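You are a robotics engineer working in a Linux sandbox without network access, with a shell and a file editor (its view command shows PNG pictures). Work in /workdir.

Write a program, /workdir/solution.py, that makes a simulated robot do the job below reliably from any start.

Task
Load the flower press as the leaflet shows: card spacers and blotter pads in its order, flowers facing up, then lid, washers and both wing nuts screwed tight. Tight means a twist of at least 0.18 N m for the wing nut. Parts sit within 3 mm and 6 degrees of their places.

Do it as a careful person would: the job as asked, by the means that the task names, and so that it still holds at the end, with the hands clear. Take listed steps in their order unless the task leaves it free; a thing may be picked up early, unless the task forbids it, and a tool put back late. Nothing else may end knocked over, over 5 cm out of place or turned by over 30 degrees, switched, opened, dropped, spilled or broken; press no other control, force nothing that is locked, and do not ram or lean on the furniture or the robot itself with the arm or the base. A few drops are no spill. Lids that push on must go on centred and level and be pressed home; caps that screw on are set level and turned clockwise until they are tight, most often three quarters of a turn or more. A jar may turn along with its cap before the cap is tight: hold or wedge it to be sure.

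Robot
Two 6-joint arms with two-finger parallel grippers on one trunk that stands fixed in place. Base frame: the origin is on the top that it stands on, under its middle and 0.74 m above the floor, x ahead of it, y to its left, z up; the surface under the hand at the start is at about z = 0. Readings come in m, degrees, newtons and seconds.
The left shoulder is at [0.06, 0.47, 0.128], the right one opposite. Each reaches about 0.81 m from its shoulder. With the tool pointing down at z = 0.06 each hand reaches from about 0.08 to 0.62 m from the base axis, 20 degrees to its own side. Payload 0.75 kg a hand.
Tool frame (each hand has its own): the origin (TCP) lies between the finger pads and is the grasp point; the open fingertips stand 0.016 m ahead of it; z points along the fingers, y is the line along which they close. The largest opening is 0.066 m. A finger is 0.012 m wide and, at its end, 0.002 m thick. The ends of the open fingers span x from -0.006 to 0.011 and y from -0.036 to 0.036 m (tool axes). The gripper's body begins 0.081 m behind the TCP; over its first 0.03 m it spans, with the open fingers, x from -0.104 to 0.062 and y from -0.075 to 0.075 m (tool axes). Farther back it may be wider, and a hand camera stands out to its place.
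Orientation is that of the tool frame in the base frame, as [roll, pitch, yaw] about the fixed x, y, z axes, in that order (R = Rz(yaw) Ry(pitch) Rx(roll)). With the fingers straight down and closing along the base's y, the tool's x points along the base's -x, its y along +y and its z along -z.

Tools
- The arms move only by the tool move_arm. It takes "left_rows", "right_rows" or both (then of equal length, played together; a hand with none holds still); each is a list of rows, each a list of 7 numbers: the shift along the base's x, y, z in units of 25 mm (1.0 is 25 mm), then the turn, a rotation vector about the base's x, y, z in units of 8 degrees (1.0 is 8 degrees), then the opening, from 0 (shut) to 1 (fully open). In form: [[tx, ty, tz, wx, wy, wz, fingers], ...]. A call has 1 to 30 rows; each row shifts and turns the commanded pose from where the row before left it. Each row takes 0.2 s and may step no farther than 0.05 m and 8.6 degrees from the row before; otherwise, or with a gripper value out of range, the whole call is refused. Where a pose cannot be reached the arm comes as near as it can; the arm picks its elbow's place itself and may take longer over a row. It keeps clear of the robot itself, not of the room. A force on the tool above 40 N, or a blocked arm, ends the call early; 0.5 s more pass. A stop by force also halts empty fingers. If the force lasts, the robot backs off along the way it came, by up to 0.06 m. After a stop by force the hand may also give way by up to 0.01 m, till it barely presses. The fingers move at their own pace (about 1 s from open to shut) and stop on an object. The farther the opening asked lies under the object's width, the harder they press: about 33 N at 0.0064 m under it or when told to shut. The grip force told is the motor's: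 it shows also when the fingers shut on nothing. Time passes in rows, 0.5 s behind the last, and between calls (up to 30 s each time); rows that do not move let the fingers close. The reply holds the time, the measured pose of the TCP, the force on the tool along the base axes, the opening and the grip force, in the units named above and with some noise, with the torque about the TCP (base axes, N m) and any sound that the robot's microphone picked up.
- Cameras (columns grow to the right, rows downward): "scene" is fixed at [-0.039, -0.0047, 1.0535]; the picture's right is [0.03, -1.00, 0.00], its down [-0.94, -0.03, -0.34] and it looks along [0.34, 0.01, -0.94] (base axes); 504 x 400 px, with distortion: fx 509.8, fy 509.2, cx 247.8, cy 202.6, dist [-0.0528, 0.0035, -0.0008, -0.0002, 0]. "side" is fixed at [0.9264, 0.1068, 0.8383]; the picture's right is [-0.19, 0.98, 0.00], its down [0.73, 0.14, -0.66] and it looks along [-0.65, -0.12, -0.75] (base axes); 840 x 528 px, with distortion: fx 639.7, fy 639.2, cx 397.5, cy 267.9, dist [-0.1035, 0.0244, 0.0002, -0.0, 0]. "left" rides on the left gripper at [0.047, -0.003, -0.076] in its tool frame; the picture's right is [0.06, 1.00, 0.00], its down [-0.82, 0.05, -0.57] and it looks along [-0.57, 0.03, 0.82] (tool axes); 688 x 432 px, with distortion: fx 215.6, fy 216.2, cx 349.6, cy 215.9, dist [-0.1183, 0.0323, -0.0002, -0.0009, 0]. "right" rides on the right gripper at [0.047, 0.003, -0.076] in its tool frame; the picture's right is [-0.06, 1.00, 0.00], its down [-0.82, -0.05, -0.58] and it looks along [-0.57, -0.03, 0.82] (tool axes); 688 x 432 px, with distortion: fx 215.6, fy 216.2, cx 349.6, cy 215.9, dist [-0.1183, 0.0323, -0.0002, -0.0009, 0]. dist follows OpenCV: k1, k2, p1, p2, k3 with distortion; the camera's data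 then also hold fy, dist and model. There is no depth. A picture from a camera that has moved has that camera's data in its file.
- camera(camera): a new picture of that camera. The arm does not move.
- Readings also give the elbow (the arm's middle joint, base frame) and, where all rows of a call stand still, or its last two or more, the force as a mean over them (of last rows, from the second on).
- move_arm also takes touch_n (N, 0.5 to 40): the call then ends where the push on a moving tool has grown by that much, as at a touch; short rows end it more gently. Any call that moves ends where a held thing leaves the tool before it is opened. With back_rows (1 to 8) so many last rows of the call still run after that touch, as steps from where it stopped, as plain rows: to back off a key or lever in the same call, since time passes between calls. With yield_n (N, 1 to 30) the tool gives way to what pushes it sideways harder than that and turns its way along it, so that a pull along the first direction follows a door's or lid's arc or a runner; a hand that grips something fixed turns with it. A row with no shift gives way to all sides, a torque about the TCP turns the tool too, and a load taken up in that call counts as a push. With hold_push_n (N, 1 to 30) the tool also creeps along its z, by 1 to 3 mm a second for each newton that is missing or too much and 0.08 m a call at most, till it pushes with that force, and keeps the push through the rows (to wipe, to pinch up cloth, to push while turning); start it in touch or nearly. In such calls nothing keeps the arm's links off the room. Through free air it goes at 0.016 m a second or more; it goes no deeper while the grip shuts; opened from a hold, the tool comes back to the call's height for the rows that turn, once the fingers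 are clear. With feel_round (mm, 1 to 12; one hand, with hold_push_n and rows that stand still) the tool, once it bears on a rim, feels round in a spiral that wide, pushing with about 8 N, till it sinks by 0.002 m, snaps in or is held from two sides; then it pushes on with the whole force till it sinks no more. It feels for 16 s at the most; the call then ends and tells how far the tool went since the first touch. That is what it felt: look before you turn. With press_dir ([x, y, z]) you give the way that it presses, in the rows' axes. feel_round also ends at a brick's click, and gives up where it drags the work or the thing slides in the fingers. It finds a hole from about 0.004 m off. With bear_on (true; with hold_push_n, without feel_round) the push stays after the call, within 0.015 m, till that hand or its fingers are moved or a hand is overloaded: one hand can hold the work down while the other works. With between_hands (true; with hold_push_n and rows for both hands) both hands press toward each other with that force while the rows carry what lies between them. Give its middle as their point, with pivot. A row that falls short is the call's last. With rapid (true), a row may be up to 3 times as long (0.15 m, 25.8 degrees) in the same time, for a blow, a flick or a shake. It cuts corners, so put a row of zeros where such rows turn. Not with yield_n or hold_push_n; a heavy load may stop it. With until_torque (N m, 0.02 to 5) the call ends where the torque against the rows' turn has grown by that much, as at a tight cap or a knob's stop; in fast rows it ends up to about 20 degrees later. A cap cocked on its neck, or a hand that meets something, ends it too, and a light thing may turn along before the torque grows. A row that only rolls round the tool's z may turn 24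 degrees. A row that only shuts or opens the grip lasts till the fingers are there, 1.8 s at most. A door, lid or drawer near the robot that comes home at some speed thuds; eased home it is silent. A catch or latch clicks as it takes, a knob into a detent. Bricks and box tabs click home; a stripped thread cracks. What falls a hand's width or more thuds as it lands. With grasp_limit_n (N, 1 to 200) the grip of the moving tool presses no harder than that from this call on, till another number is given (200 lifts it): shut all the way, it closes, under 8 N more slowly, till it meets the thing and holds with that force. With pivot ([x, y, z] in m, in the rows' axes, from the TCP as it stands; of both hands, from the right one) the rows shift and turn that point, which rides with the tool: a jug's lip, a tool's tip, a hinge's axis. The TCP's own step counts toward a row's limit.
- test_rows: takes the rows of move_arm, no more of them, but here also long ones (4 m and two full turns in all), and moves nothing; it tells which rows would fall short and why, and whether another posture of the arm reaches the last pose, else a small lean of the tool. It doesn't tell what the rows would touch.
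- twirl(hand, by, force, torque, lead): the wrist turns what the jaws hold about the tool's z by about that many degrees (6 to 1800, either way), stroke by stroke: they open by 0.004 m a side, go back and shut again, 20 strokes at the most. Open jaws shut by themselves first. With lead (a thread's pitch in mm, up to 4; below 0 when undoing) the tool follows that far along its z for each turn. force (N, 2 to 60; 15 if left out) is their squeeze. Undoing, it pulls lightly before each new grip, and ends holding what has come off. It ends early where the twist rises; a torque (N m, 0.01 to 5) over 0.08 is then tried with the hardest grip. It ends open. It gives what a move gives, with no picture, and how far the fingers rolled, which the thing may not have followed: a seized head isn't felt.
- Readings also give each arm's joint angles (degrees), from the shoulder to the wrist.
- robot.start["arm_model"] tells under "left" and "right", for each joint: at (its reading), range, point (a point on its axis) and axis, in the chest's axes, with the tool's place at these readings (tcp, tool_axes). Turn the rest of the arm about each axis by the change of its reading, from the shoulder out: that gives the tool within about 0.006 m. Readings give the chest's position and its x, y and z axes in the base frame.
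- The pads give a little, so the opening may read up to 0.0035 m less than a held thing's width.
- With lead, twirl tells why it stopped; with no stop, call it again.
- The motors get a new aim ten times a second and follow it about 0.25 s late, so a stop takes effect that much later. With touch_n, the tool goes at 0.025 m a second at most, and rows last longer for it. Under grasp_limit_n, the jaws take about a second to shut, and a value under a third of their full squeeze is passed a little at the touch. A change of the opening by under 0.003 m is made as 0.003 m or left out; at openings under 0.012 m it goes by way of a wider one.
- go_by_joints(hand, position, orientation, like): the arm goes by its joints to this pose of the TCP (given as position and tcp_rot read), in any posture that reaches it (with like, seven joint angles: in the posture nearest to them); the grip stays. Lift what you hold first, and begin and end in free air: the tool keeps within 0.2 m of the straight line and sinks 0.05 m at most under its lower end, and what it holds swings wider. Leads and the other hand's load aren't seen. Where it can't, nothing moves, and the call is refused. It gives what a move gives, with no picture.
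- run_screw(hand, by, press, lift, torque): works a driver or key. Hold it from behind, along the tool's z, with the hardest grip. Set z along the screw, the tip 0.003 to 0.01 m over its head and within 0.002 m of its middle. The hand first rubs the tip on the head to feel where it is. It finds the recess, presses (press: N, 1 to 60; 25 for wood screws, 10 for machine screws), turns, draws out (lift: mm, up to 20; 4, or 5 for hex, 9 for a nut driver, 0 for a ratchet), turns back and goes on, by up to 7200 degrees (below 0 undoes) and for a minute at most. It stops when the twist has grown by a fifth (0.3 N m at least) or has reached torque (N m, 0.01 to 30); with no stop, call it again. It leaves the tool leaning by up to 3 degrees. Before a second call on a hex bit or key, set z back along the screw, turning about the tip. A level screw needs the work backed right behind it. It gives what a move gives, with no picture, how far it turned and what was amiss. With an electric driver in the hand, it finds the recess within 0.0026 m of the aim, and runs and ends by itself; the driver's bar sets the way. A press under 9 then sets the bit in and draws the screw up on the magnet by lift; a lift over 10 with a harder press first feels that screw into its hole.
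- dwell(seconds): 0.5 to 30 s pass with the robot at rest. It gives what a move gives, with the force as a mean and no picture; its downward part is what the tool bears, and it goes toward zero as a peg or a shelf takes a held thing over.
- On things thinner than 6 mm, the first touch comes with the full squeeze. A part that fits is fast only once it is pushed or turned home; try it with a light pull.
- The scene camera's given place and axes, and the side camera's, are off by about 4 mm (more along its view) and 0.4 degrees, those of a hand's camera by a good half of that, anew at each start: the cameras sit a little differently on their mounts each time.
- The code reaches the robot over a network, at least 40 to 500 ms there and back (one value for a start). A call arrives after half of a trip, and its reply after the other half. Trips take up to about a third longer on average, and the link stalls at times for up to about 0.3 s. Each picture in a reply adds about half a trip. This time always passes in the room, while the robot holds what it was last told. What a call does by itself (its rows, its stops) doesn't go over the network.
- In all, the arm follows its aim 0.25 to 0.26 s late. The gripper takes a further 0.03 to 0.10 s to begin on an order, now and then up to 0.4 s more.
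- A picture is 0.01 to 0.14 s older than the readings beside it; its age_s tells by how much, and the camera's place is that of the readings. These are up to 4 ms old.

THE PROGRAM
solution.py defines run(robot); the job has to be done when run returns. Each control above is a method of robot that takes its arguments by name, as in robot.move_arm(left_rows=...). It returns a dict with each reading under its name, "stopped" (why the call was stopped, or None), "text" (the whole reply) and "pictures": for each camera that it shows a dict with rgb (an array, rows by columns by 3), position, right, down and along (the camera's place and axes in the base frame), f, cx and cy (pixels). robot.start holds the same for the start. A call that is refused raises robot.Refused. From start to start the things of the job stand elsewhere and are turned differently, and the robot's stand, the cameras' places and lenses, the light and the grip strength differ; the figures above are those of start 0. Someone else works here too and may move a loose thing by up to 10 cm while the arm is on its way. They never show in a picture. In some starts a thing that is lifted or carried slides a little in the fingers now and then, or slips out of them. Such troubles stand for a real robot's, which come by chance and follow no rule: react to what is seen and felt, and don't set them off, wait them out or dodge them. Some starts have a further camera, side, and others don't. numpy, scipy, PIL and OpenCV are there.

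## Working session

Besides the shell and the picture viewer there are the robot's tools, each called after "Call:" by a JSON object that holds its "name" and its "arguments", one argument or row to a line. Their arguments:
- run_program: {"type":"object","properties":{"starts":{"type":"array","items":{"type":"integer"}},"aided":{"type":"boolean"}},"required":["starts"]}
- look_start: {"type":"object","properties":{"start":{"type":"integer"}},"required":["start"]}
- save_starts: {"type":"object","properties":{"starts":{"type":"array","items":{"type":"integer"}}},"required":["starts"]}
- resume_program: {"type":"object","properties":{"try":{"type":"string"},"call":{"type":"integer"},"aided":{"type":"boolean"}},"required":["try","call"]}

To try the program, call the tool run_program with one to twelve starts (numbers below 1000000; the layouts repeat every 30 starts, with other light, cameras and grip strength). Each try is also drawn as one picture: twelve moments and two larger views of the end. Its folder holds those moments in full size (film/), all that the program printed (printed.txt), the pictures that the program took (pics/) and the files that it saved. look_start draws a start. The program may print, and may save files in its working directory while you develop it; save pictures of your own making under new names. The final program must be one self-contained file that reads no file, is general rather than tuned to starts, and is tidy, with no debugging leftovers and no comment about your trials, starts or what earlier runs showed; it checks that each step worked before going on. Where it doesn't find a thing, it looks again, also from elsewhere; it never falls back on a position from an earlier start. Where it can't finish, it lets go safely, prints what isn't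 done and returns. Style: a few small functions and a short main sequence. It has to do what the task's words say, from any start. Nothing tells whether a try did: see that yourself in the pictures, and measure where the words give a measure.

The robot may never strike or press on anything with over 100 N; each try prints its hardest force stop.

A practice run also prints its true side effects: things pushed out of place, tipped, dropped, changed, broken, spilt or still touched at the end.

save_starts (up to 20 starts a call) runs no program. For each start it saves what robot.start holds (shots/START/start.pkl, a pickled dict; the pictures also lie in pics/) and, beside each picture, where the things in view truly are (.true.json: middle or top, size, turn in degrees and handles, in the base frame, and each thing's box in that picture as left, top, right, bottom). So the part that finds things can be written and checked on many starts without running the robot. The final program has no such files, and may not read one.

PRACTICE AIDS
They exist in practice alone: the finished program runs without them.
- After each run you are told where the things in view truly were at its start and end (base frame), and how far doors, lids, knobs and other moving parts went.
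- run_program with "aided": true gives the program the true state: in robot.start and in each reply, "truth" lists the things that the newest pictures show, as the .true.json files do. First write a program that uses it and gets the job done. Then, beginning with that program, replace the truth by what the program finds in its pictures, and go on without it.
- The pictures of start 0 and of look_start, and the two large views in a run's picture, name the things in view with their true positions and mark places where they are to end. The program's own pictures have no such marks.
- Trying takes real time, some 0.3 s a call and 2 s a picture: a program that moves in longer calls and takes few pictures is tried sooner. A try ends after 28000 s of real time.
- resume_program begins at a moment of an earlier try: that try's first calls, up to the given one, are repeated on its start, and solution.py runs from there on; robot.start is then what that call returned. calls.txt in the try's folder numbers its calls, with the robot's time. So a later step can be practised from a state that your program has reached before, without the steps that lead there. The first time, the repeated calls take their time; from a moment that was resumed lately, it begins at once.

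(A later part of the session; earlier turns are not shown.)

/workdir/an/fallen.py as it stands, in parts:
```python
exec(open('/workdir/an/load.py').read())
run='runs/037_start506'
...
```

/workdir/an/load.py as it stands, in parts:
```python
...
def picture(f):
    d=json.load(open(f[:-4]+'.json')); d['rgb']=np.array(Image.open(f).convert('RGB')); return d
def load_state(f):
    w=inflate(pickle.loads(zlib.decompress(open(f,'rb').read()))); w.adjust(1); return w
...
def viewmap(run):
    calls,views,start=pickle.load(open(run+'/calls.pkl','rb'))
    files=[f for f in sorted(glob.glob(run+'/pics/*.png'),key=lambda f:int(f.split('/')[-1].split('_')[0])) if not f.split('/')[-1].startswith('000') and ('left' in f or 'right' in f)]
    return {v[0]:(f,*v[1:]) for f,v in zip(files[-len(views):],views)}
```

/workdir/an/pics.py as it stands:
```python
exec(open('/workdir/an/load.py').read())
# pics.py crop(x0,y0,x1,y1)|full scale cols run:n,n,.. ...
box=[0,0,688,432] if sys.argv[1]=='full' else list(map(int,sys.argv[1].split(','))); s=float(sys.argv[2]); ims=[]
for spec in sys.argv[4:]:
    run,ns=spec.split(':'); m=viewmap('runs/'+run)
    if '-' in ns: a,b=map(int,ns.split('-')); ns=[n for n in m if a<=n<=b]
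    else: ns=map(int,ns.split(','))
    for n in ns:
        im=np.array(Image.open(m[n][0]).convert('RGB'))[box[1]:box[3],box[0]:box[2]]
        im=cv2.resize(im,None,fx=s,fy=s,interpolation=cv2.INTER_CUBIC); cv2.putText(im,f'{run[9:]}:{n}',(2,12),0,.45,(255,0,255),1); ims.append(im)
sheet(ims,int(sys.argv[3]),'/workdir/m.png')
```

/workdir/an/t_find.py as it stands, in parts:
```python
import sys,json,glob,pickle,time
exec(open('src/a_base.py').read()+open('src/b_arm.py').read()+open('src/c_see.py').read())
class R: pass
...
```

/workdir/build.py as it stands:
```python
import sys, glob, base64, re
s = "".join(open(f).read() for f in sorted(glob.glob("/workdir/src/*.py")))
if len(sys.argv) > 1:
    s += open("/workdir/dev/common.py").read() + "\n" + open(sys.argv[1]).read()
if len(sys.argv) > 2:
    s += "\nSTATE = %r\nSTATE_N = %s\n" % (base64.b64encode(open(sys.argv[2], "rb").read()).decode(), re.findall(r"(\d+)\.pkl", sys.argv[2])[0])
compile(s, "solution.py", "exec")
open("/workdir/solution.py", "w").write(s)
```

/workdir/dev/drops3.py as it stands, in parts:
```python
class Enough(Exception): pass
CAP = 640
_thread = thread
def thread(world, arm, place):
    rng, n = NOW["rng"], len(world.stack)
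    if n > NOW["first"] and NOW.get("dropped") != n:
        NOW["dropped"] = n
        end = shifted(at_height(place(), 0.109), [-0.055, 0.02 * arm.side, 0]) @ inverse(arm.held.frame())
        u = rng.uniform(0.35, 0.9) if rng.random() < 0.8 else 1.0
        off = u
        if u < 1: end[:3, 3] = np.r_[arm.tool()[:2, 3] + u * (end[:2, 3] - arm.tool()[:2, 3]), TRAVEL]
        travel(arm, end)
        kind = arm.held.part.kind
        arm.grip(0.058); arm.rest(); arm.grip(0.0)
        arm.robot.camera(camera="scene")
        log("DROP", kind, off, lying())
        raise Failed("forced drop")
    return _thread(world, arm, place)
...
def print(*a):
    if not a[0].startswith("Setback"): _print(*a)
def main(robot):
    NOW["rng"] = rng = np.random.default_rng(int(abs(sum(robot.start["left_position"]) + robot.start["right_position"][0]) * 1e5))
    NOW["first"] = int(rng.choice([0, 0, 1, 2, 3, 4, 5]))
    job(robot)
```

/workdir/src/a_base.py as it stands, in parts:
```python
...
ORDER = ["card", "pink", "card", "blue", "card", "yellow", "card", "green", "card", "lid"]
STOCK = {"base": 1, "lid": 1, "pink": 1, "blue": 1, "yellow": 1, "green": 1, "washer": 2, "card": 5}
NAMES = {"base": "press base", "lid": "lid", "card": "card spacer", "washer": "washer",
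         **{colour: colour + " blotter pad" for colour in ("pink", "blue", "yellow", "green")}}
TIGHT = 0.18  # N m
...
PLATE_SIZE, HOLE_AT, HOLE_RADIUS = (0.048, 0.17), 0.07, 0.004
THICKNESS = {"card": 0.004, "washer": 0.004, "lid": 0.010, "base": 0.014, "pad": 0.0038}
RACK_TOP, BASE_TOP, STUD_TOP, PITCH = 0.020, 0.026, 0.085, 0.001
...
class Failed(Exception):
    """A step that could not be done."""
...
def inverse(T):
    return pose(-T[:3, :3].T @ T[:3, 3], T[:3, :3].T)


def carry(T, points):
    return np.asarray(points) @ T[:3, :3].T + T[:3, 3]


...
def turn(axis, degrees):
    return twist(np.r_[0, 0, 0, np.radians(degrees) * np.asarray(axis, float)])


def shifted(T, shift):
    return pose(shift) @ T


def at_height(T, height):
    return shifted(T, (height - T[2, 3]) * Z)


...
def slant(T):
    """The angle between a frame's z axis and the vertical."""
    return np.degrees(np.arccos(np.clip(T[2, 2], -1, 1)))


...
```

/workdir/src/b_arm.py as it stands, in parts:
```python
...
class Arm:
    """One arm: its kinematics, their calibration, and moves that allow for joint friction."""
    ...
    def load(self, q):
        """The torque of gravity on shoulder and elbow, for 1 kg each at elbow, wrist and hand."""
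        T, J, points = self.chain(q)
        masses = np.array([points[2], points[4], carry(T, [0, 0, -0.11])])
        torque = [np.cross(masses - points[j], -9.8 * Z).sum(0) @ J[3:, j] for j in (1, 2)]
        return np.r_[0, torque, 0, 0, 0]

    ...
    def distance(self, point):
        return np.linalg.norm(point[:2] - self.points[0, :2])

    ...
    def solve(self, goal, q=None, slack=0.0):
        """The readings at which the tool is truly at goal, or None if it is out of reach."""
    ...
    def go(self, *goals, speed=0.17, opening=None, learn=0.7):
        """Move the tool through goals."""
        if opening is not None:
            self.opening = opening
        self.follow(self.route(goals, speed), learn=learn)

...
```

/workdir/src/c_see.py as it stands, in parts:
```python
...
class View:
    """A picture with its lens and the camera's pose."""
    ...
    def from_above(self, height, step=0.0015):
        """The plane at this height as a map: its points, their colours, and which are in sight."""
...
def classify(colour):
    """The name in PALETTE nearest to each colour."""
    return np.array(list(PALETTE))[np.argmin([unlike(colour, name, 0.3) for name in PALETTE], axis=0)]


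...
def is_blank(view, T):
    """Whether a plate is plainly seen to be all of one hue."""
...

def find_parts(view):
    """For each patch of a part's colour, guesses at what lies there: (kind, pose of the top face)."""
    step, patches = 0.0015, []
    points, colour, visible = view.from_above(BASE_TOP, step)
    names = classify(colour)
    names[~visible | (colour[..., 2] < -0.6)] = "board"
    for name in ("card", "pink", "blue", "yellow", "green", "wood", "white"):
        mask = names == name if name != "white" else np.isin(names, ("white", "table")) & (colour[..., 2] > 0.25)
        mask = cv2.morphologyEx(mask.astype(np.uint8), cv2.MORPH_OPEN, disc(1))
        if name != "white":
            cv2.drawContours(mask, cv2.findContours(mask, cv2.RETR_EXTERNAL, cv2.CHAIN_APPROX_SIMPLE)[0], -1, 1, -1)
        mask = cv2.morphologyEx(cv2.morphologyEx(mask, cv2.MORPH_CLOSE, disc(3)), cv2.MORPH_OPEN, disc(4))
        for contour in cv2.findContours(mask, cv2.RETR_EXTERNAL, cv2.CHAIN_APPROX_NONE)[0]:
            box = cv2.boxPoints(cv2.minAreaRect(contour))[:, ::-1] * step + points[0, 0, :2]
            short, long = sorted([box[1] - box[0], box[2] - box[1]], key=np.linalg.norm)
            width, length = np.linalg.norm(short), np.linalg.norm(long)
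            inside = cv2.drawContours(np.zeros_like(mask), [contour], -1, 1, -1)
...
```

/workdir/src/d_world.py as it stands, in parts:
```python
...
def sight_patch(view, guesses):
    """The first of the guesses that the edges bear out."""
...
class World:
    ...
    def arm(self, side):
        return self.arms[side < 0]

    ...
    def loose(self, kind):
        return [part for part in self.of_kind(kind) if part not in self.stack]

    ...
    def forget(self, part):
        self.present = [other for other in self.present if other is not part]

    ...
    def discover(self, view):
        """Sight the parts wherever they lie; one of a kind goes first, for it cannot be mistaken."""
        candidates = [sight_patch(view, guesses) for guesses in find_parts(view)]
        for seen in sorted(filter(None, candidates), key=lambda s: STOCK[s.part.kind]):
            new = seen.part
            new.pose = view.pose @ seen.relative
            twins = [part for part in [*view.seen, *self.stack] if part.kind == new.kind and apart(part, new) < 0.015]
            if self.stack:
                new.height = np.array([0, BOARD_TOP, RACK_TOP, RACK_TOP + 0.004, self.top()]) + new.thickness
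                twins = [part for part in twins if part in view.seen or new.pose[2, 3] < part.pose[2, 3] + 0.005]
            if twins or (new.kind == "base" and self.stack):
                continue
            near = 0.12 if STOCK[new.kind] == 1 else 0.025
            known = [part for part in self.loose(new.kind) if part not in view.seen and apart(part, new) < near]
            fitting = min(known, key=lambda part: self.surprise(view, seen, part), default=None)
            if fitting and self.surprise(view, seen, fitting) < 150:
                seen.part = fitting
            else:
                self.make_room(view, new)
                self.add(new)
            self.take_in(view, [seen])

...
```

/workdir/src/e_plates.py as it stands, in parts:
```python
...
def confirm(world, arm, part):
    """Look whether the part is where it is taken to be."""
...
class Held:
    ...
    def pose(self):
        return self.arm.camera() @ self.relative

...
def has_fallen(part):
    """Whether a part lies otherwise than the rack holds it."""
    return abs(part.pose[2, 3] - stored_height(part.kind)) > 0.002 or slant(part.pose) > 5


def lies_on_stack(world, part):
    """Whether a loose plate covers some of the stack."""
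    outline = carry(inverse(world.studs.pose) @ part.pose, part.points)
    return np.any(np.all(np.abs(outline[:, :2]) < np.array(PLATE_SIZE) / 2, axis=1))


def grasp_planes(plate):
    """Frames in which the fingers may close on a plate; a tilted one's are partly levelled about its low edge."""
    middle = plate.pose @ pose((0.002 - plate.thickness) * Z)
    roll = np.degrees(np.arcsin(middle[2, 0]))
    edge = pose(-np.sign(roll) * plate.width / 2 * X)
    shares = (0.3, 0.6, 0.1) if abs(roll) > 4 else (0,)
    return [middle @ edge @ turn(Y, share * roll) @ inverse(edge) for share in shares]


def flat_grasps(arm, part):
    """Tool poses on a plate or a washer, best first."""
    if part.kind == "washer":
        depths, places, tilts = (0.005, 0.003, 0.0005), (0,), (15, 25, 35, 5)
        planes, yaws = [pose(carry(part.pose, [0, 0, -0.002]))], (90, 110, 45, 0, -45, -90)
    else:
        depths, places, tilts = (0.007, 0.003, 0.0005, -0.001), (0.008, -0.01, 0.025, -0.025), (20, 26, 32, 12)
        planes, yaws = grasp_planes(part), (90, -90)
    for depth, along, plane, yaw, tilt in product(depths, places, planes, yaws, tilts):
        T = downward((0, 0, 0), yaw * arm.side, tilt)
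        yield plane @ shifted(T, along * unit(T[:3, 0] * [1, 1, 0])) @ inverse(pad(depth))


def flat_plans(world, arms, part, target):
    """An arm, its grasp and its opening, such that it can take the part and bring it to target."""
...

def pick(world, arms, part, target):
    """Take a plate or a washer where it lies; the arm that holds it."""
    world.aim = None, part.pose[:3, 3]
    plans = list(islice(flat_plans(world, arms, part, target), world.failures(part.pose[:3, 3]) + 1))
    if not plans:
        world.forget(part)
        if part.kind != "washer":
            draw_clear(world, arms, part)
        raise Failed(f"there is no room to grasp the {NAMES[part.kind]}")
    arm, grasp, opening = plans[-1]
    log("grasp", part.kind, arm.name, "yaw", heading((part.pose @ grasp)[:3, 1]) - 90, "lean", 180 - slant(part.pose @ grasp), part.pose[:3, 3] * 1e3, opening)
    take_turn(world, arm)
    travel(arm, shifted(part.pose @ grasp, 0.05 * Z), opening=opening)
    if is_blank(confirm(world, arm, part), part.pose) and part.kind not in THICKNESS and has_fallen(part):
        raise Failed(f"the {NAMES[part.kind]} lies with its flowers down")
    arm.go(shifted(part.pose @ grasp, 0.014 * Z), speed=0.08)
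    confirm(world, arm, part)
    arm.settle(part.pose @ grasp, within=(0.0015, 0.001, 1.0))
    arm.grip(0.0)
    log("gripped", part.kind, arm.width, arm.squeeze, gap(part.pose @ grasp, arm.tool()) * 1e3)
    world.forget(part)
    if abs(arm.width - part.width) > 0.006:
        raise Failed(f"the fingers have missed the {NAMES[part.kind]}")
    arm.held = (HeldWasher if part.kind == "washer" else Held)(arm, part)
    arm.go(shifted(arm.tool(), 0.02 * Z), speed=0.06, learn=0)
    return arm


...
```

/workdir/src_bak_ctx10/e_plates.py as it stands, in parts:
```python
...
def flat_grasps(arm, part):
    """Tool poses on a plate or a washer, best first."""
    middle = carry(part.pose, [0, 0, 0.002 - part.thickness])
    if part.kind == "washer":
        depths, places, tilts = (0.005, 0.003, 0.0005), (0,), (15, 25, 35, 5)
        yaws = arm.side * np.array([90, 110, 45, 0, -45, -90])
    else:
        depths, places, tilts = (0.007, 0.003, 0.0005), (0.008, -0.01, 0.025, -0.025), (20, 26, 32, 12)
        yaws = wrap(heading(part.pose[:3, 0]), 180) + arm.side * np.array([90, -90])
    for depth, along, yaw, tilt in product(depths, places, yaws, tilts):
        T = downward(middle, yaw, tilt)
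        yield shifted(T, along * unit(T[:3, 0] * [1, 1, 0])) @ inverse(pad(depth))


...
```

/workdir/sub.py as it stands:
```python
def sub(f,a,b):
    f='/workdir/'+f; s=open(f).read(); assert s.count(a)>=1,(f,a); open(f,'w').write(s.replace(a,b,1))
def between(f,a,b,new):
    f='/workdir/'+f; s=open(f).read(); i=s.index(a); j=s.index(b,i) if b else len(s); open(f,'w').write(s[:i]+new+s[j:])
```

```bash
cd /workdir; cat > /tmp/e.py <<'EOF'
import sys; sys.path.insert(0,'/workdir')
from sub import *
between('src/e_plates.py','def grasp_planes','def flat_grasps','''def grasp_planes(plate):
    """Frames in which the fingers may close on a plate; a tilted one's are partly levelled about its low edge."""
    middle = plate.pose @ pose((0.002 - plate.thickness) * Z)
    roll = np.degrees(np.arcsin(middle[2, 0]))
    edge = pose(-np.sign(roll) * plate.width / 2 * X)
    for levelling in np.clip(0.6 * roll, [-7, -14], [7, 14]) if abs(roll) > 4 else [0]:
        plane = middle @ edge @ turn(Y, levelling) @ inverse(edge)
        yield shifted(plane, 0.004 * abs(plane[2, 0]) * Z)


''')
sub('src/e_plates.py','(0.007, 0.003, 0.0005, -0.001)','(0.007, 0.003, 0.0005)')
sub('src/e_plates.py','''    if is_blank(confirm(world, arm, part), part.pose) and part.kind not in THICKNESS and has_fallen(part):
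        raise Failed(f"the {NAMES[part.kind]} lies with its flowers down")
    arm.go(shifted(part.pose @ grasp, 0.014 * Z), speed=0.08)
    confirm(world, arm, part)
''','''    inspect(world, arm, part)
    arm.go(shifted(part.pose @ grasp, 0.014 * Z), speed=0.08)
    inspect(world, arm, part)
''')
sub('src/e_plates.py','''def pick(world''','''def inspect(world, arm, part):
    """Look at a part that is about to be taken; a pad has to show its flowers."""
    view = confirm(world, arm, part)
    if part.kind in PADS and has_fallen(part) and is_blank(view, part.pose):
        raise Failed(f"the {NAMES[part.kind]} lies with its flowers down")


def pick(world''')
sub('src/a_base.py','''STOCK = {''','''PADS = ["pink", "blue", "yellow", "green"]
STOCK = {''')
sub('src/a_base.py','''for colour in ("pink", "blue", "yellow", "green")}}''','''for colour in PADS}}''')
between('src/c_see.py','def find_parts(view):','''        mask = cv2.morphologyEx(mask.astype''','''def colour_masks(points, colour, names, known):
    """Where each part's colour shows; that of the cards once more without the known ones, which may touch another."""
    for name in ("card", *PADS, "wood"):
        yield name, names == name
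    yield "white", np.isin(names, ("white", "table")) & (colour[..., 2] > 0.25)
    if known:
        offsets = np.abs([carry(inverse(part.pose), points)[..., :2] for part in known])
        yield "card", (names == "card") & (offsets > np.array(PLATE_SIZE) / 2 + 0.003).any(-1).all(0)


def find_parts(view, known=()):
    """For each patch of a part's colour, guesses at what lies there: (kind, pose of the top face)."""
    step, patches = 0.0015, []
    points, colour, visible = view.from_above(BASE_TOP, step)
    names = classify(colour)
    names[~visible | (colour[..., 2] < -0.6)] = "board"
    for name, mask in colour_masks(points, colour, names, known):
''')
sub('src/d_world.py','''        candidates = [sight_patch(view, guesses) for guesses in find_parts(view)]''','''        patches = find_parts(view, self.loose("card") if self.mishaps else ())
        candidates = [sight_patch(view, guesses) for guesses in patches]''')
EOF
python3 /tmp/e.py; python3 build.py dev/drops3.py; python3 an/fallen.py | tail -9; ls runs/038_start516/*.pkl runs/038_start512/*.pkl runs/038_start513/*.pkl runs/038_start510/*.pkl; cat > an/merge.py <<'EOF'
exec(open('/workdir/an/load.py').read())
Arm.reaches=lambda self,*g: all(self.solve(T) is not None for T in g)
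for run,ns,keep in (('038_start516',range(135,160),[(.265,-.345)]),('038_start512',range(182,190),[(.265,-.345)]),('038_start510',[182],[]),('038_start513',[340,362,365,368],[]),('038_start506',[336],[])):
    run='runs/'+run; m=viewmap(run)
    for n in ns:
        if n not in m: continue
        w=load_state(glob.glob(run+'/state_stack_platecard*')[0]); w.mishaps=[(None,np.zeros(3))]
        for p in w.loose('card'):
            if p.pose[1,3]<0 and p.pose[0,3]>.3: w.forget(p)
        f,name,q,P,b=m[n]; a=[a for a in w.arms if a.name==name][0]; a.q=q
        v=View(picture(f),a); w.shots.append((a,q,[])); t=time.process_time(); w.discover(v); t=time.process_time()-t
        out=[]
        for p in w.loose('card'):
            if has_fallen(p):
                w.stack[-1].height=.042
                arms=sorted(w.arms,key=lambda a:a.distance(p.pose[:3,3]))
                g=next(flat_plans(w,arms,p,at_height(w.studs.pose,.046)),None)
                out.append(((p.pose[:3,3]-w.studs.pose[:3,3]*[1,1,0])*1e3,round(slant(p.pose)),lies_on_stack(w,p),g and (g[0].name,g[2],round(180-slant(p.pose@g[1])))))
        print(run[-3:],n,'%.1fs'%t,out)
EOF
python3 an/merge.py
```

```text
73 True [ 363.81 -131.5    26.18] [ 0.43 -0.05  0.9 ] 25.661231813898738 (np.float64(1.1855830334449577), array([ 364.1 , -132.01,   26.21]), array([ 0.43, -0.05,  0.9 ]))
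True
right 0.066 [  0.48 -24.89  -7.55] lean 16.843382879509335 -96.71762435305043 [ 325.96 -152.07   25.73  390.16 -159.63   12.39]
right 0.056 [ -0.32 -24.82  -4.24] lean 27.26666585027195 -96.68673315355115 [ 332.43 -152.79   31.35  385.12 -158.97   13.44]
right 0.056 [ -0.32 -24.78  -4.22] lean 31.81659170213564 -96.68673315355115 [ 332.44 -152.75   31.37  385.14 -158.93   13.46]
right 0.056 [ -0.32 -24.89  -4.26] lean 22.200443669984338 -96.68673315355115 [ 332.41 -152.86   31.34  385.11 -159.04   13.42]
right 0.056 [  0.48 -24.83  -7.53] lean 23.23583814622083 -96.71762435305043 [ 330.84 -152.58   24.74  385.31 -159.     13.42]
right 0.056 [  0.47 -24.78  -7.51] lean 28.54537173550679 -96.71762435305043 [ 330.85 -152.53   24.76  385.32 -158.95   13.44]
right 0.056 [  0.48 -24.89  -7.55] lean 16.843382879509335 -96.71762435305043 [ 330.83 -152.65   24.72  385.29 -159.06   13.4 ]
runs/038_start510/calls.pkl
runs/038_start510/state_find_press_0.pkl
runs/038_start510/state_stack_platecard_46.pkl
runs/038_start512/calls.pkl
runs/038_start512/state_find_press_0.pkl
runs/038_start512/state_stack_platecard_46.pkl
runs/038_start512/state_stack_plateyellow_339.pkl
runs/038_start513/calls.pkl
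runs/038_start513/state_find_press_0.pkl
runs/038_start513/state_stack_platecard_48.pkl
runs/038_start513/state_stack_plateyellow_432.pkl
runs/038_start516/calls.pkl
runs/038_start516/state_find_press_0.pkl
runs/038_start516/state_stack_platecard_46.pkl
516 135 0.6s [(array([ -19.9 , -158.96,   31.85]), 2, np.True_, ('right', 0.066, 22))]
516 138 1.1s [(array([ -20.06, -158.5 ,   31.27]), 0, np.True_, ('right', 0.066, 20))]
516 141 1.2s [(array([ -19.64, -158.87,   32.59]), 1, np.True_, ('right', 0.066, 20))]
516 144 0.8s []
516 147 0.5s []
516 150 0.6s [(array([ -19.95, -159.36,   32.75]), 4, np.True_, ('right', 0.066, 24))]
516 153 1.1s []
516 156 0.7s []
512 182 1.1s []
512 185 0.5s []
512 188 0.5s []
510 182 1.1s [(array([-39.34, 112.75,  31.42]), 42, np.True_, ('left', 0.056, 34))]
513 340 1.8s [(array([-40.12, 113.74,  31.12]), 44, np.True_, None)]
513 362 0.8s []
513 365 1.0s []
513 368 1.1s []
506 336 0.8s [(array([-35.58, 141.55,  28.66]), 33, np.False_, ('left', 0.056, 32))]
```

```bash
cd /workdir; awk -F'[][ ]' '$2>=157 && $2<=300' runs/038_start512/log.txt | grep -vE "held|aligned|entered" | cut -c1-170;  python3 an/pics.py full 0.5 4 038_start512:182-188 038_start513:362-368
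```

```text
[157 264] placed pink [1.01 0.45 0.22 1.53 0.18 1.66]
[157 264] STEP stack_plate ('card',)
[157 264] studs-base [-2.26  0.76] 12 cal 1.139
[158 264] grasp card right yaw -89.98 lean 20.06 [ 263.48 -344.57   23.94] 0.066
[168 285] gripped card 0.0469 23.2 [ 0.6  -0.16  1.2  -1.4  -1.12 -4.63]
[175 296] DROP card 0.4426 [([-60.0, -173.0, 18.0], -90.0, 3)]
[175 296] SETBACK stack_plate ('card',) forced drop
[182 304] LIES [([-60.0, -173.0, 18.0], -90.0, 3)]
[182 304] grasp card right yaw -90 lean 20.01 [ 494.76 -344.37   23.91] 0.066
[191 320] gripped card 0.0469 22.8 [ 0.53 -0.62  0.84 -2.61 -2.45 -3.45]
[210 348] placed card [ 0.36  0.12 -0.32  1.93  0.06  0.45]
[210 348] STEP stack_plate ('blue',)
[210 348] studs-base [-2.29  0.53] 11 cal 1.445
[210 348] grasp blue left yaw -270 lean 20.07 [263.2  236.64  23.81] 0.066
[220 366] gripped blue 0.0469 22.7 [ 1.48  0.55  0.63  2.27 -1.92  2.18]
[227 378] DROP blue 1 [([-60.0, -173.0, 18.0], -90.0, 3), ([-56.0, 19.0, 24.0], -91.0, 8)]
[227 378] SETBACK stack_plate ('blue',) forced drop
[234 387] LIES [([-60.0, -173.0, 18.0], -90.0, 3), ([-56.0, 19.0, 24.0], -91.0, 8)]
[234 387] nudge right [277.78 -38.02  39.61] lean 0 yaw -90 tilt 0.3739 -0.01
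[237 400] pressed [-0.13 -5.67 -3.07] [-0.8 -0.9 16.6]
[238 405] drawn [-20.08  -1.83  -9.37] [ 6.5  0.  13.7]
[239 407] SETBACK stack_plate ('blue',) there is no room to grasp the blue blotter pad
[246 417] LIES [([-60.0, -172.0, 18.0], -90.0, 3), ([-83.0, 22.0, 23.0], -105.0, 6)]
[246 417] grasp blue right yaw -105.3 lean 27.57 [244.02 -31.1   25.13] 0.066
[255 432] gripped blue 0.0469 22.9 [ 0.06  1.28  0.89  1.16  1.04 -0.99]
[274 459] placed blue [ 0.55  0.48  0.07 -0.64  0.55 -0.32]
[274 459] STEP stack_plate ('card',)
[274 459] studs-base [-1.87  0.82] 10 cal 1.316
[274 459] grasp card right yaw -89.96 lean 9.424 [ 267.1  -225.22   21.12] 0.066
[288 480] gripped card 0.0469 22.4 [ 2.44 -2.05 -1.74 -4.3  -2.01 -4.01]
[295 489] DROP card 0.3959 [([-59.0, -113.0, 17.0], -91.0, 7)]
[295 489] SETBACK stack_plate ('card',) forced drop
```

View /workdir/m.png

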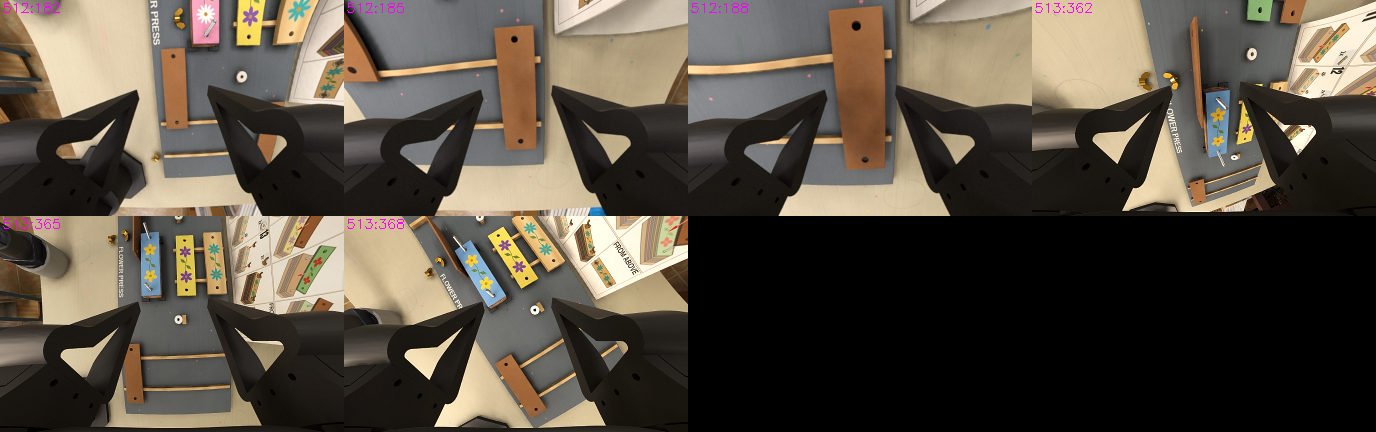

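```bash
cd /workdir; sed -i 's/u = rng.uniform(0.35, 0.9) if rng.random() < 0.8 else 1.0/u = rng.uniform(0.4, 0.9) if rng.random() < 0.7 and arm.held.part.kind not in ("yellow", "lid") else 1.0/; s/rng.choice(\[0, 0, 1, 2, 3, 4, 5\])/rng.choice([0, 2, 4, 5, 6, 7, 8, 9])/; s/CAP = 640/CAP = 660/' dev/drops3.py; python3 build.py dev/drops3.py; grep -n "u = rng\|choice" dev/drops3.py
```

```text
9:        u = rng.uniform(0.4, 0.9) if rng.random() < 0.7 and arm.held.part.kind not in ("yellow", "lid") else 1.0
40:    NOW["first"] = int(rng.choice([0, 2, 4, 5, 6, 7, 8, 9]))
```

Call:
{"name": "run_program", "arguments": {
  "starts": [520,521,522,523,524,525,526,527,528,529],
  "aided": true
}}

```text
start 520: the program ran to its end; ended at 627 s after 427 calls; force stops 0; side effects: none; picture: runs/039_start520/film.png
truly, at the start (base frame, m): card spacer middle [0.342, 0.235, 0.022], turned -90.0 degrees; blotter pad middle [0.419, -0.345, 0.022], turned -90.0 degrees; card spacer middle [0.265, -0.345, 0.022], turned -90.0 degrees; blotter pad middle [0.265, 0.235, 0.022], turned -90.0 degrees; card spacer middle [0.496, 0.235, 0.022], turned -90.0 degrees; blotter pad middle [0.42, -0.055, 0.022], turned -90.0 degrees; card spacer middle [0.342, -0.345, 0.022], turned -90.0 degrees; blotter pad middle [0.419, 0.235, 0.022], turned -90.0 degrees; card spacer middle [0.496, -0.345, 0.022], turned -90.0 degrees; press lid middle [0.498, -0.055, 0.025], turned -90.0 degrees; nylon washer middle [0.41, 0.092, 0.022], turned -90.0 degrees; nylon washer middle [0.41, -0.202, 0.022], turned -90.0 degrees; wing nut middle [0.232, -0.132, 0.017], turned 51.0 degrees; wing nut middle [0.2, -0.4, 0.006], turned 130.0 degrees; press base middle [0.33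, -0.055, 0.049], turned -90.0 degrees; flower press board middle [0.38, -0.055, 0.01], turned -90.0 degrees
truly, at the end (base frame, m): card spacer middle [0.329, -0.057, 0.044], turned -90.0 degrees; blotter pad middle [0.329, -0.057, 0.032], turned -90.0 degrees; card spacer middle [0.33, -0.057, 0.051], turned -90.0 degrees; blotter pad middle [0.331, -0.057, 0.04], turned -90.0 degrees; card spacer middle [0.496, 0.235, 0.022], turned -90.0 degrees; blotter pad middle [0.331, -0.057, 0.047], turned -90.0 degrees; card spacer middle [0.329, -0.057, 0.036], turned -90.0 degrees; blotter pad middle [0.329, -0.056, 0.055], turned -90.0 degrees; card spacer middle [0.329, -0.057, 0.028], turned -90.0 degrees; press lid middle [0.498, -0.055, 0.025], turned -90.0 degrees; nylon washer middle [0.41, 0.092, 0.022], turned -90.0 degrees; nylon washer middle [0.41, -0.202, 0.022], turned -90.0 degrees; wing nut middle [0.219, -0.113, 0.009], turned 138.0 degrees; wing nut middle [0.201, -0.401, 0.006], turned 130.0 degrees; press base middle [0.33, -0.056, 0.049], turned -90.0 degrees; flower press board middle [0.38, -0.055, 0.01], turned -90.0 degrees
<run_path>.Enough

start 521: the program ran to its end; ended at 779 s after 572 calls; force stops 0; side effects: none; picture: runs/039_start521/film.png
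truly, at the start (base frame, m): card spacer middle [0.342, 0.285, 0.022], turned -90.0 degrees; blotter pad middle [0.419, -0.295, 0.022], turned -90.0 degrees; card spacer middle [0.265, -0.295, 0.022], turned -90.0 degrees; blotter pad middle [0.265, 0.285, 0.022], turned -90.0 degrees; card spacer middle [0.496, 0.285, 0.022], turned -90.0 degrees; blotter pad middle [0.42, -0.005, 0.022], turned -90.0 degrees; card spacer middle [0.342, -0.295, 0.022], turned -90.0 degrees; blotter pad middle [0.419, 0.285, 0.022], turned -90.0 degrees; card spacer middle [0.496, -0.295, 0.022], turned -90.0 degrees; press lid middle [0.498, -0.005, 0.025], turned -90.0 degrees; nylon washer middle [0.41, 0.142, 0.022], turned -90.0 degrees; nylon washer middle [0.41, -0.152, 0.022], turned -90.0 degrees; wing nut middle [0.184, -0.053, 0.006], turned 176.0 degrees; wing nut middle [0.176, 0.067, 0.006], turned 157.0 degrees; press base middle [0.33, -0.005, 0.049], turned -90.0 degrees; flower press board middle [0.38, -0.005, 0.01], turned -90.0 degrees
truly, at the end (base frame, m): card spacer middle [0.33, -0.004, 0.059], turned -90.0 degrees; blotter pad middle [0.33, -0.004, 0.032], turned -90.0 degrees; card spacer middle [0.33, -0.004, 0.036], turned -90.0 degrees; blotter pad middle [0.33, -0.006, 0.04], turned -90.0 degrees; card spacer middle [0.331, -0.006, 0.044], turned -90.0 degrees; blotter pad middle [0.33, -0.004, 0.047], turned -90.0 degrees; card spacer middle [0.331, -0.004, 0.028], turned -90.0 degrees; blotter pad middle [0.33, -0.004, 0.055], turned -90.0 degrees; card spacer middle [0.329, -0.004, 0.051], turned -90.0 degrees; press lid middle [0.33, -0.004, 0.066], turned -90.0 degrees; nylon washer middle [0.33, 0.065, 0.073], turned -89.0 degrees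; nylon washer middle [0.33, -0.075, 0.073], turned -91.0 degrees; wing nut middle [0.18, -0.055, 0.006], turned -179.0 degrees; wing nut middle [0.174, 0.068, 0.006], turned 157.0 degrees; press base middle [0.33, -0.005, 0.049], turned -90.0 degrees; flower press board middle [0.38, -0.005, 0.01], turned -90.0 degrees
<run_path>.Enough

start 522: the program ran to its end; ended at 631 s after 426 calls; force stops 0; side effects: none; picture: runs/039_start522/film.png
truly, at the start (base frame, m): card spacer middle [0.342, 0.235, 0.022], turned -90.0 degrees; blotter pad middle [0.419, -0.345, 0.022], turned -90.0 degrees; card spacer middle [0.265, -0.345, 0.022], turned -90.0 degrees; blotter pad middle [0.265, 0.235, 0.022], turned -90.0 degrees; card spacer middle [0.496, 0.235, 0.022], turned -90.0 degrees; blotter pad middle [0.42, -0.055, 0.022], turned -90.0 degrees; card spacer middle [0.342, -0.345, 0.022], turned -90.0 degrees; blotter pad middle [0.419, 0.235, 0.022], turned -90.0 degrees; card spacer middle [0.496, -0.345, 0.022], turned -90.0 degrees; press lid middle [0.498, -0.055, 0.025], turned -90.0 degrees; nylon washer middle [0.41, 0.092, 0.022], turned -90.0 degrees; nylon washer middle [0.41, -0.202, 0.022], turned -90.0 degrees; wing nut middle [0.209, 0.082, 0.006], turned 78.0 degrees; wing nut middle [0.204, -0.047, 0.006], turned -78.0 degrees; press base middle [0.33, -0.055, 0.049], turned -90.0 degrees; flower press board middle [0.38, -0.055, 0.01], turned -90.0 degrees
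truly, at the end (base frame, m): card spacer middle [0.342, 0.235, 0.022], turned -90.0 degrees; blotter pad middle [0.331, -0.054, 0.032], turned -91.0 degrees; card spacer middle [0.33, -0.055, 0.028], turned -90.0 degrees; blotter pad middle [0.33, -0.056, 0.04], turned -90.0 degrees; card spacer middle [0.33, -0.056, 0.044], turned -90.0 degrees; blotter pad middle [0.332, -0.055, 0.048], turned -90.0 degrees; card spacer middle [0.331, -0.055, 0.036], turned -91.0 degrees; blotter pad middle [0.264, 0.026, 0.014], turned -91.0 degrees; card spacer middle [0.331, -0.055, 0.052], turned -91.0 degrees; press lid middle [0.498, -0.055, 0.025], turned -90.0 degrees; nylon washer middle [0.41, 0.092, 0.022], turned -90.0 degrees; nylon washer middle [0.41, -0.202, 0.022], turned -90.0 degrees; wing nut middle [0.209, 0.082, 0.006], turned 78.0 degrees; wing nut middle [0.204, -0.046, 0.006], turned -78.0 degrees; press base middle [0.33, -0.055, 0.049], turned -90.0 degrees; flower press board middle [0.38, -0.055, 0.01], turned -90.0 degrees
<run_path>.Enough

start 523: the program ran to its end; ended at 663 s after 503 calls; force stops 1, the hardest at 42 N; side effects: none; picture: runs/039_start523/film.png
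truly, at the start (base frame, m): card spacer middle [0.342, 0.235, 0.022], turned -90.0 degrees; blotter pad middle [0.419, -0.345, 0.022], turned -90.0 degrees; card spacer middle [0.265, -0.345, 0.022], turned -90.0 degrees; blotter pad middle [0.265, 0.235, 0.022], turned -90.0 degrees; card spacer middle [0.496, 0.235, 0.022], turned -90.0 degrees; blotter pad middle [0.42, -0.055, 0.022], turned -90.0 degrees; card spacer middle [0.342, -0.345, 0.022], turned -90.0 degrees; blotter pad middle [0.419, 0.235, 0.022], turned -90.0 degrees; card spacer middle [0.496, -0.345, 0.022], turned -90.0 degrees; press lid middle [0.498, -0.055, 0.025], turned -90.0 degrees; nylon washer middle [0.41, 0.092, 0.022], turned -90.0 degrees; nylon washer middle [0.41, -0.202, 0.022], turned -90.0 degrees; wing nut middle [0.21, -0.222, 0.005], turned -90.0 degrees; wing nut middle [0.248, -0.055, 0.017], turned -167.0 degrees; press base middle [0.33, -0.055, 0.049], turned -90.0 degrees; flower press board middle [0.38, -0.055, 0.01], turned -90.0 degrees
truly, at the end (base frame, m): card spacer middle [0.325, -0.055, 0.054], turned -89.0 degrees; blotter pad middle [0.327, -0.056, 0.035], turned -89.0 degrees; card spacer middle [0.329, -0.056, 0.039], turned -89.0 degrees; blotter pad middle [0.327, -0.055, 0.042], turned -89.0 degrees; card spacer middle [0.326, -0.055, 0.046], turned -89.0 degrees; blotter pad middle [0.326, -0.055, 0.05], turned -89.0 degrees; card spacer middle [0.33, -0.056, 0.031], turned -89.0 degrees; blotter pad middle [0.324, -0.056, 0.058], turned -89.0 degrees; card spacer middle [0.244, -0.111, 0.014], turned -86.0 degrees; press lid middle [0.498, -0.055, 0.025], turned -90.0 degrees; nylon washer middle [0.41, 0.092, 0.022], turned -90.0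 degrees; nylon washer middle [0.407, -0.202, 0.022], turned -90.0 degrees; wing nut middle [0.21, -0.222, 0.005], turned -90.0 degrees; wing nut middle [0.205, -0.057, 0.006], turned -167.0 degrees; press base middle [0.327, -0.054, 0.051], turned -89.0 degrees; flower press board middle [0.38, -0.055, 0.01], turned -90.0 degrees
<run_path>.Enough

start 524: the program ran to its end; ended at 1367 s after 754 calls; force stops 0; side effects: none; picture: runs/039_start524/film.png
truly, at the start (base frame, m): card spacer middle [0.292, 0.335, 0.022], turned -90.0 degrees; blotter pad middle [0.369, -0.245, 0.022], turned -90.0 degrees; card spacer middle [0.215, -0.245, 0.022], turned -90.0 degrees; blotter pad middle [0.215, 0.335, 0.022], turned -90.0 degrees; card spacer middle [0.446, 0.335, 0.022], turned -90.0 degrees; blotter pad middle [0.37, 0.045, 0.022], turned -90.0 degrees; card spacer middle [0.292, -0.245, 0.022], turned -90.0 degrees; blotter pad middle [0.369, 0.335, 0.022], turned -90.0 degrees; card spacer middle [0.446, -0.245, 0.022], turned -90.0 degrees; press lid middle [0.448, 0.045, 0.025], turned -90.0 degrees; nylon washer middle [0.36, 0.192, 0.022], turned -90.0 degrees; nylon washer middle [0.36, -0.102, 0.022], turned -90.0 degrees; wing nut middle [0.217, -0.033, 0.017], turned -66.0 degrees; wing nut middle [0.278, 0.164, 0.017], turned 77.0 degrees; press base middle [0.28, 0.045, 0.049], turned -90.0 degrees; flower press board middle [0.33, 0.045, 0.01], turned -90.0 degrees
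truly, at the end (base frame, m): card spacer middle [0.281, 0.046, 0.044], turned -91.0 degrees; blotter pad middle [0.28, 0.047, 0.032], turned -90.0 degrees; card spacer middle [0.28, 0.047, 0.06], turned -90.0 degrees; blotter pad middle [0.281, 0.046, 0.04], turned -91.0 degrees; card spacer middle [0.281, 0.045, 0.052], turned -90.0 degrees; blotter pad middle [0.281, 0.047, 0.048], turned -91.0 degrees; card spacer middle [0.281, 0.047, 0.036], turned -90.0 degrees; blotter pad middle [0.281, 0.046, 0.056], turned -90.0 degrees; card spacer middle [0.28, 0.045, 0.028], turned -90.0 degrees; press lid middle [0.281, 0.047, 0.067], turned -90.0 degrees; nylon washer middle [0.28, 0.115, 0.074], turned -89.0 degrees; nylon washer middle [0.28, -0.024, 0.074], turned -84.0 degrees; wing nut middle [0.28, -0.024, 0.085], turned -111.0 degrees; wing nut middle [0.281, 0.116, 0.085], turned 130.0 degrees; press base middle [0.28, 0.046, 0.049], turned -91.0 degrees; flower press board middle [0.33, 0.045, 0.01], turned -90.0 degrees
The right wing nut is tight at about 0.38 N m.
The left wing nut is tight at about 0.34 N m.
The press is loaded and screwed tight.

start 525: the program ran to its end; ended at 642 s after 371 calls; force stops 0; side effects: none; picture: runs/039_start525/film.png
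truly, at the start (base frame, m): card spacer middle [0.342, 0.235, 0.022], turned -90.0 degrees; blotter pad middle [0.419, -0.345, 0.022], turned -90.0 degrees; card spacer middle [0.265, -0.345, 0.022], turned -90.0 degrees; blotter pad middle [0.265, 0.235, 0.022], turned -90.0 degrees; card spacer middle [0.496, 0.235, 0.022], turned -90.0 degrees; blotter pad middle [0.42, -0.055, 0.022], turned -90.0 degrees; card spacer middle [0.342, -0.345, 0.022], turned -90.0 degrees; blotter pad middle [0.419, 0.235, 0.022], turned -90.0 degrees; card spacer middle [0.496, -0.345, 0.022], turned -90.0 degrees; press lid middle [0.498, -0.055, 0.025], turned -90.0 degrees; nylon washer middle [0.41, 0.092, 0.022], turned -90.0 degrees; nylon washer middle [0.41, -0.202, 0.022], turned -90.0 degrees; wing nut middle [0.219, -0.136, 0.01], turned 33.0 degrees; wing nut middle [0.172, 0.105, 0.006], turned 138.0 degrees; press base middle [0.33, -0.055, 0.049], turned -90.0 degrees; flower press board middle [0.38, -0.055, 0.01], turned -90.0 degrees
truly, at the end (base frame, m): card spacer middle [0.296, 0.049, 0.034], turned -92.0 degrees; blotter pad middle [0.331, -0.053, 0.032], turned -90.0 degrees; card spacer middle [0.331, -0.054, 0.028], turned -90.0 degrees; blotter pad middle [0.331, -0.055, 0.04], turned -90.0 degrees; card spacer middle [0.332, -0.055, 0.044], turned -90.0 degrees; blotter pad middle [0.331, -0.055, 0.047], turned -90.0 degrees; card spacer middle [0.33, -0.053, 0.036], turned -90.0 degrees; blotter pad middle [0.331, -0.055, 0.055], turned -91.0 degrees; card spacer middle [0.331, -0.053, 0.051], turned -91.0 degrees; press lid middle [0.498, -0.055, 0.025], turned -90.0 degrees; nylon washer middle [0.41, 0.092, 0.022], turned -90.0 degrees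; nylon washer middle [0.41, -0.202, 0.022], turned -90.0 degrees; wing nut middle [0.219, -0.136, 0.01], turned 33.0 degrees; wing nut middle [0.172, 0.105, 0.006], turned 138.0 degrees; press base middle [0.331, -0.054, 0.049], turned -90.0 degrees; flower press board middle [0.38, -0.055, 0.01], turned -90.0 degrees
<run_path>.Enough

start 526: the program ran to its end; ended at 1364 s after 732 calls; force stops 0; side effects: none; picture: runs/039_start526/film.png
truly, at the start (base frame, m): card spacer middle [0.292, 0.335, 0.022], turned -90.0 degrees; blotter pad middle [0.369, -0.245, 0.022], turned -90.0 degrees; card spacer middle [0.215, -0.245, 0.022], turned -90.0 degrees; blotter pad middle [0.215, 0.335, 0.022], turned -90.0 degrees; card spacer middle [0.446, 0.335, 0.022], turned -90.0 degrees; blotter pad middle [0.37, 0.045, 0.022], turned -90.0 degrees; card spacer middle [0.292, -0.245, 0.022], turned -90.0 degrees; blotter pad middle [0.369, 0.335, 0.022], turned -90.0 degrees; card spacer middle [0.446, -0.245, 0.022], turned -90.0 degrees; press lid middle [0.448, 0.045, 0.025], turned -90.0 degrees; nylon washer middle [0.36, 0.192, 0.022], turned -90.0 degrees; nylon washer middle [0.36, -0.102, 0.022], turned -90.0 degrees; wing nut middle [0.221, 0.174, 0.017], turned 119.0 degrees; wing nut middle [0.152, 0.1, 0.006], turned 2.0 degrees; press base middle [0.28, 0.045, 0.049], turned -90.0 degrees; flower press board middle [0.33, 0.045, 0.01], turned -90.0 degrees
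truly, at the end (base frame, m): card spacer middle [0.281, 0.044, 0.052], turned -91.0 degrees; blotter pad middle [0.279, 0.046, 0.032], turned -90.0 degrees; card spacer middle [0.279, 0.046, 0.028], turned -90.0 degrees; blotter pad middle [0.281, 0.044, 0.04], turned -91.0 degrees; card spacer middle [0.281, 0.044, 0.044], turned -91.0 degrees; blotter pad middle [0.281, 0.044, 0.048], turned -91.0 degrees; card spacer middle [0.281, 0.046, 0.036], turned -91.0 degrees; blotter pad middle [0.279, 0.044, 0.056], turned -91.0 degrees; card spacer middle [0.281, 0.045, 0.06], turned -91.0 degrees; press lid middle [0.28, 0.044, 0.067], turned -91.0 degrees; nylon washer middle [0.28, 0.115, 0.074], turned -91.0 degrees; nylon washer middle [0.279, -0.025, 0.074], turned -91.0 degrees; wing nut middle [0.279, -0.025, 0.085], turned 76.0 degrees; wing nut middle [0.281, 0.115, 0.085], turned 133.0 degrees; press base middle [0.28, 0.045, 0.049], turned -91.0 degrees; flower press board middle [0.33, 0.045, 0.01], turned -90.0 degrees
The right wing nut is tight at about 0.37 N m.
The left wing nut is tight at about 0.34 N m.
The press is loaded and screwed tight.

start 527: the program ran to its end; ended at 621 s after 385 calls; force stops 0; side effects: none; picture: runs/039_start527/film.png
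truly, at the start (base frame, m): card spacer middle [0.292, 0.235, 0.022], turned -90.0 degrees; blotter pad middle [0.369, -0.345, 0.022], turned -90.0 degrees; card spacer middle [0.215, -0.345, 0.022], turned -90.0 degrees; blotter pad middle [0.215, 0.235, 0.022], turned -90.0 degrees; card spacer middle [0.446, 0.235, 0.022], turned -90.0 degrees; blotter pad middle [0.37, -0.055, 0.022], turned -90.0 degrees; card spacer middle [0.292, -0.345, 0.022], turned -90.0 degrees; blotter pad middle [0.369, 0.235, 0.022], turned -90.0 degrees; card spacer middle [0.446, -0.345, 0.022], turned -90.0 degrees; press lid middle [0.448, -0.055, 0.025], turned -90.0 degrees; nylon washer middle [0.36, 0.092, 0.022], turned -90.0 degrees; nylon washer middle [0.36, -0.202, 0.022], turned -90.0 degrees; wing nut middle [0.147, 0.051, 0.006], turned -172.0 degrees; wing nut middle [0.133, -0.228, 0.006], turned -138.0 degrees; press base middle [0.28, -0.055, 0.049], turned -90.0 degrees; flower press board middle [0.33, -0.055, 0.01], turned -90.0 degrees
truly, at the end (base frame, m): card spacer middle [0.241, 0.035, 0.03], turned -90.0 degrees; blotter pad middle [0.28, -0.053, 0.032], turned -90.0 degrees; card spacer middle [0.215, -0.345, 0.022], turned -90.0 degrees; blotter pad middle [0.281, -0.054, 0.04], turned -90.0 degrees; card spacer middle [0.446, 0.235, 0.022], turned -90.0 degrees; blotter pad middle [0.37, -0.055, 0.022], turned -90.0 degrees; card spacer middle [0.28, -0.055, 0.036], turned -90.0 degrees; blotter pad middle [0.369, 0.235, 0.022], turned -90.0 degrees; card spacer middle [0.281, -0.055, 0.028], turned -90.0 degrees; press lid middle [0.448, -0.055, 0.025], turned -90.0 degrees; nylon washer middle [0.36, 0.092, 0.022], turned -90.0 degrees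; nylon washer middle [0.36, -0.202, 0.022], turned -90.0 degrees; wing nut middle [0.146, 0.05, 0.006], turned -172.0 degrees; wing nut middle [0.133, -0.228, 0.006], turned -138.0 degrees; press base middle [0.28, -0.054, 0.049], turned -90.0 degrees; flower press board middle [0.33, -0.055, 0.01], turned -90.0 degrees
Not finished, as there is no room to grasp the card spacer. Not fitted or not tight: card spacer, yellow blotter pad, card spacer, green blotter pad, card spacer, lid, washer, washer, wing nut, wing nut.

start 528: the program ran to its end; ended at 630 s after 458 calls; force stops 0; side effects: none; picture: runs/039_start528/film.png
truly, at the start (base frame, m): card spacer middle [0.342, 0.235, 0.022], turned -90.0 degrees; blotter pad middle [0.419, -0.345, 0.022], turned -90.0 degrees; card spacer middle [0.265, -0.345, 0.022], turned -90.0 degrees; blotter pad middle [0.265, 0.235, 0.022], turned -90.0 degrees; card spacer middle [0.496, 0.235, 0.022], turned -90.0 degrees; blotter pad middle [0.42, -0.055, 0.022], turned -90.0 degrees; card spacer middle [0.342, -0.345, 0.022], turned -90.0 degrees; blotter pad middle [0.419, 0.235, 0.022], turned -90.0 degrees; card spacer middle [0.496, -0.345, 0.022], turned -90.0 degrees; press lid middle [0.498, -0.055, 0.025], turned -90.0 degrees; nylon washer middle [0.41, 0.092, 0.022], turned -90.0 degrees; nylon washer middle [0.41, -0.202, 0.022], turned -90.0 degrees; wing nut middle [0.19, -0.016, 0.006], turned 52.0 degrees; wing nut middle [0.189, -0.194, 0.006], turned -96.0 degrees; press base middle [0.33, -0.055, 0.049], turned -90.0 degrees; flower press board middle [0.38, -0.055, 0.01], turned -90.0 degrees
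truly, at the end (base frame, m): card spacer middle [0.33, -0.055, 0.044], turned -90.0 degrees; blotter pad middle [0.331, -0.054, 0.032], turned -90.0 degrees; card spacer middle [0.33, -0.055, 0.051], turned -90.0 degrees; blotter pad middle [0.329, -0.055, 0.04], turned -90.0 degrees; card spacer middle [0.361, 0.055, 0.037], turned -77.0 degrees; blotter pad middle [0.329, -0.055, 0.047], turned -90.0 degrees; card spacer middle [0.33, -0.055, 0.036], turned -90.0 degrees; blotter pad middle [0.33, -0.054, 0.055], turned -90.0 degrees; card spacer middle [0.33, -0.055, 0.028], turned -90.0 degrees; press lid middle [0.498, -0.055, 0.025], turned -90.0 degrees; nylon washer middle [0.41, 0.092, 0.022], turned -90.0 degrees; nylon washer middle [0.41, -0.202, 0.022], turned -90.0 degrees; wing nut middle [0.19, -0.016, 0.006], turned 52.0 degrees; wing nut middle [0.189, -0.195, 0.006], turned -96.0 degrees; press base middle [0.33, -0.054, 0.049], turned -90.0 degrees; flower press board middle [0.38, -0.055, 0.01], turned -90.0 degrees
<run_path>.Enough

start 529: the program ran to its end; ended at 630 s after 386 calls; force stops 0; side effects: none; picture: runs/039_start529/film.png
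truly, at the start (base frame, m): card spacer middle [0.342, 0.235, 0.022], turned -90.0 degrees; blotter pad middle [0.419, -0.345, 0.022], turned -90.0 degrees; card spacer middle [0.265, -0.345, 0.022], turned -90.0 degrees; blotter pad middle [0.265, 0.235, 0.022], turned -90.0 degrees; card spacer middle [0.496, 0.235, 0.022], turned -90.0 degrees; blotter pad middle [0.42, -0.055, 0.022], turned -90.0 degrees; card spacer middle [0.342, -0.345, 0.022], turned -90.0 degrees; blotter pad middle [0.419, 0.235, 0.022], turned -90.0 degrees; card spacer middle [0.496, -0.345, 0.022], turned -90.0 degrees; press lid middle [0.498, -0.055, 0.025], turned -90.0 degrees; nylon washer middle [0.41, 0.092, 0.022], turned -90.0 degrees; nylon washer middle [0.41, -0.202, 0.022], turned -90.0 degrees; wing nut middle [0.186, 0.021, 0.006], turned 1.0 degrees; wing nut middle [0.175, -0.277, 0.006], turned -128.0 degrees; press base middle [0.33, -0.055, 0.049], turned -90.0 degrees; flower press board middle [0.38, -0.055, 0.01], turned -90.0 degrees
truly, at the end (base frame, m): card spacer middle [0.293, 0.04, 0.032], turned -97.0 degrees; blotter pad middle [0.331, -0.056, 0.032], turned -90.0 degrees; card spacer middle [0.33, -0.056, 0.028], turned -90.0 degrees; blotter pad middle [0.332, -0.056, 0.04], turned -90.0 degrees; card spacer middle [0.331, -0.056, 0.044], turned -91.0 degrees; blotter pad middle [0.332, -0.056, 0.047], turned -91.0 degrees; card spacer middle [0.332, -0.055, 0.036], turned -90.0 degrees; blotter pad middle [0.331, -0.057, 0.055], turned -91.0 degrees; card spacer middle [0.331, -0.056, 0.051], turned -91.0 degrees; press lid middle [0.498, -0.055, 0.025], turned -90.0 degrees; nylon washer middle [0.41, 0.092, 0.022], turned -90.0 degrees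; nylon washer middle [0.41, -0.202, 0.022], turned -90.0 degrees; wing nut middle [0.186, 0.021, 0.006], turned 1.0 degrees; wing nut middle [0.175, -0.278, 0.006], turned -128.0 degrees; press base middle [0.331, -0.056, 0.049], turned -90.0 degrees; flower press board middle [0.38, -0.055, 0.01], turned -90.0 degrees
<run_path>.Enough
```

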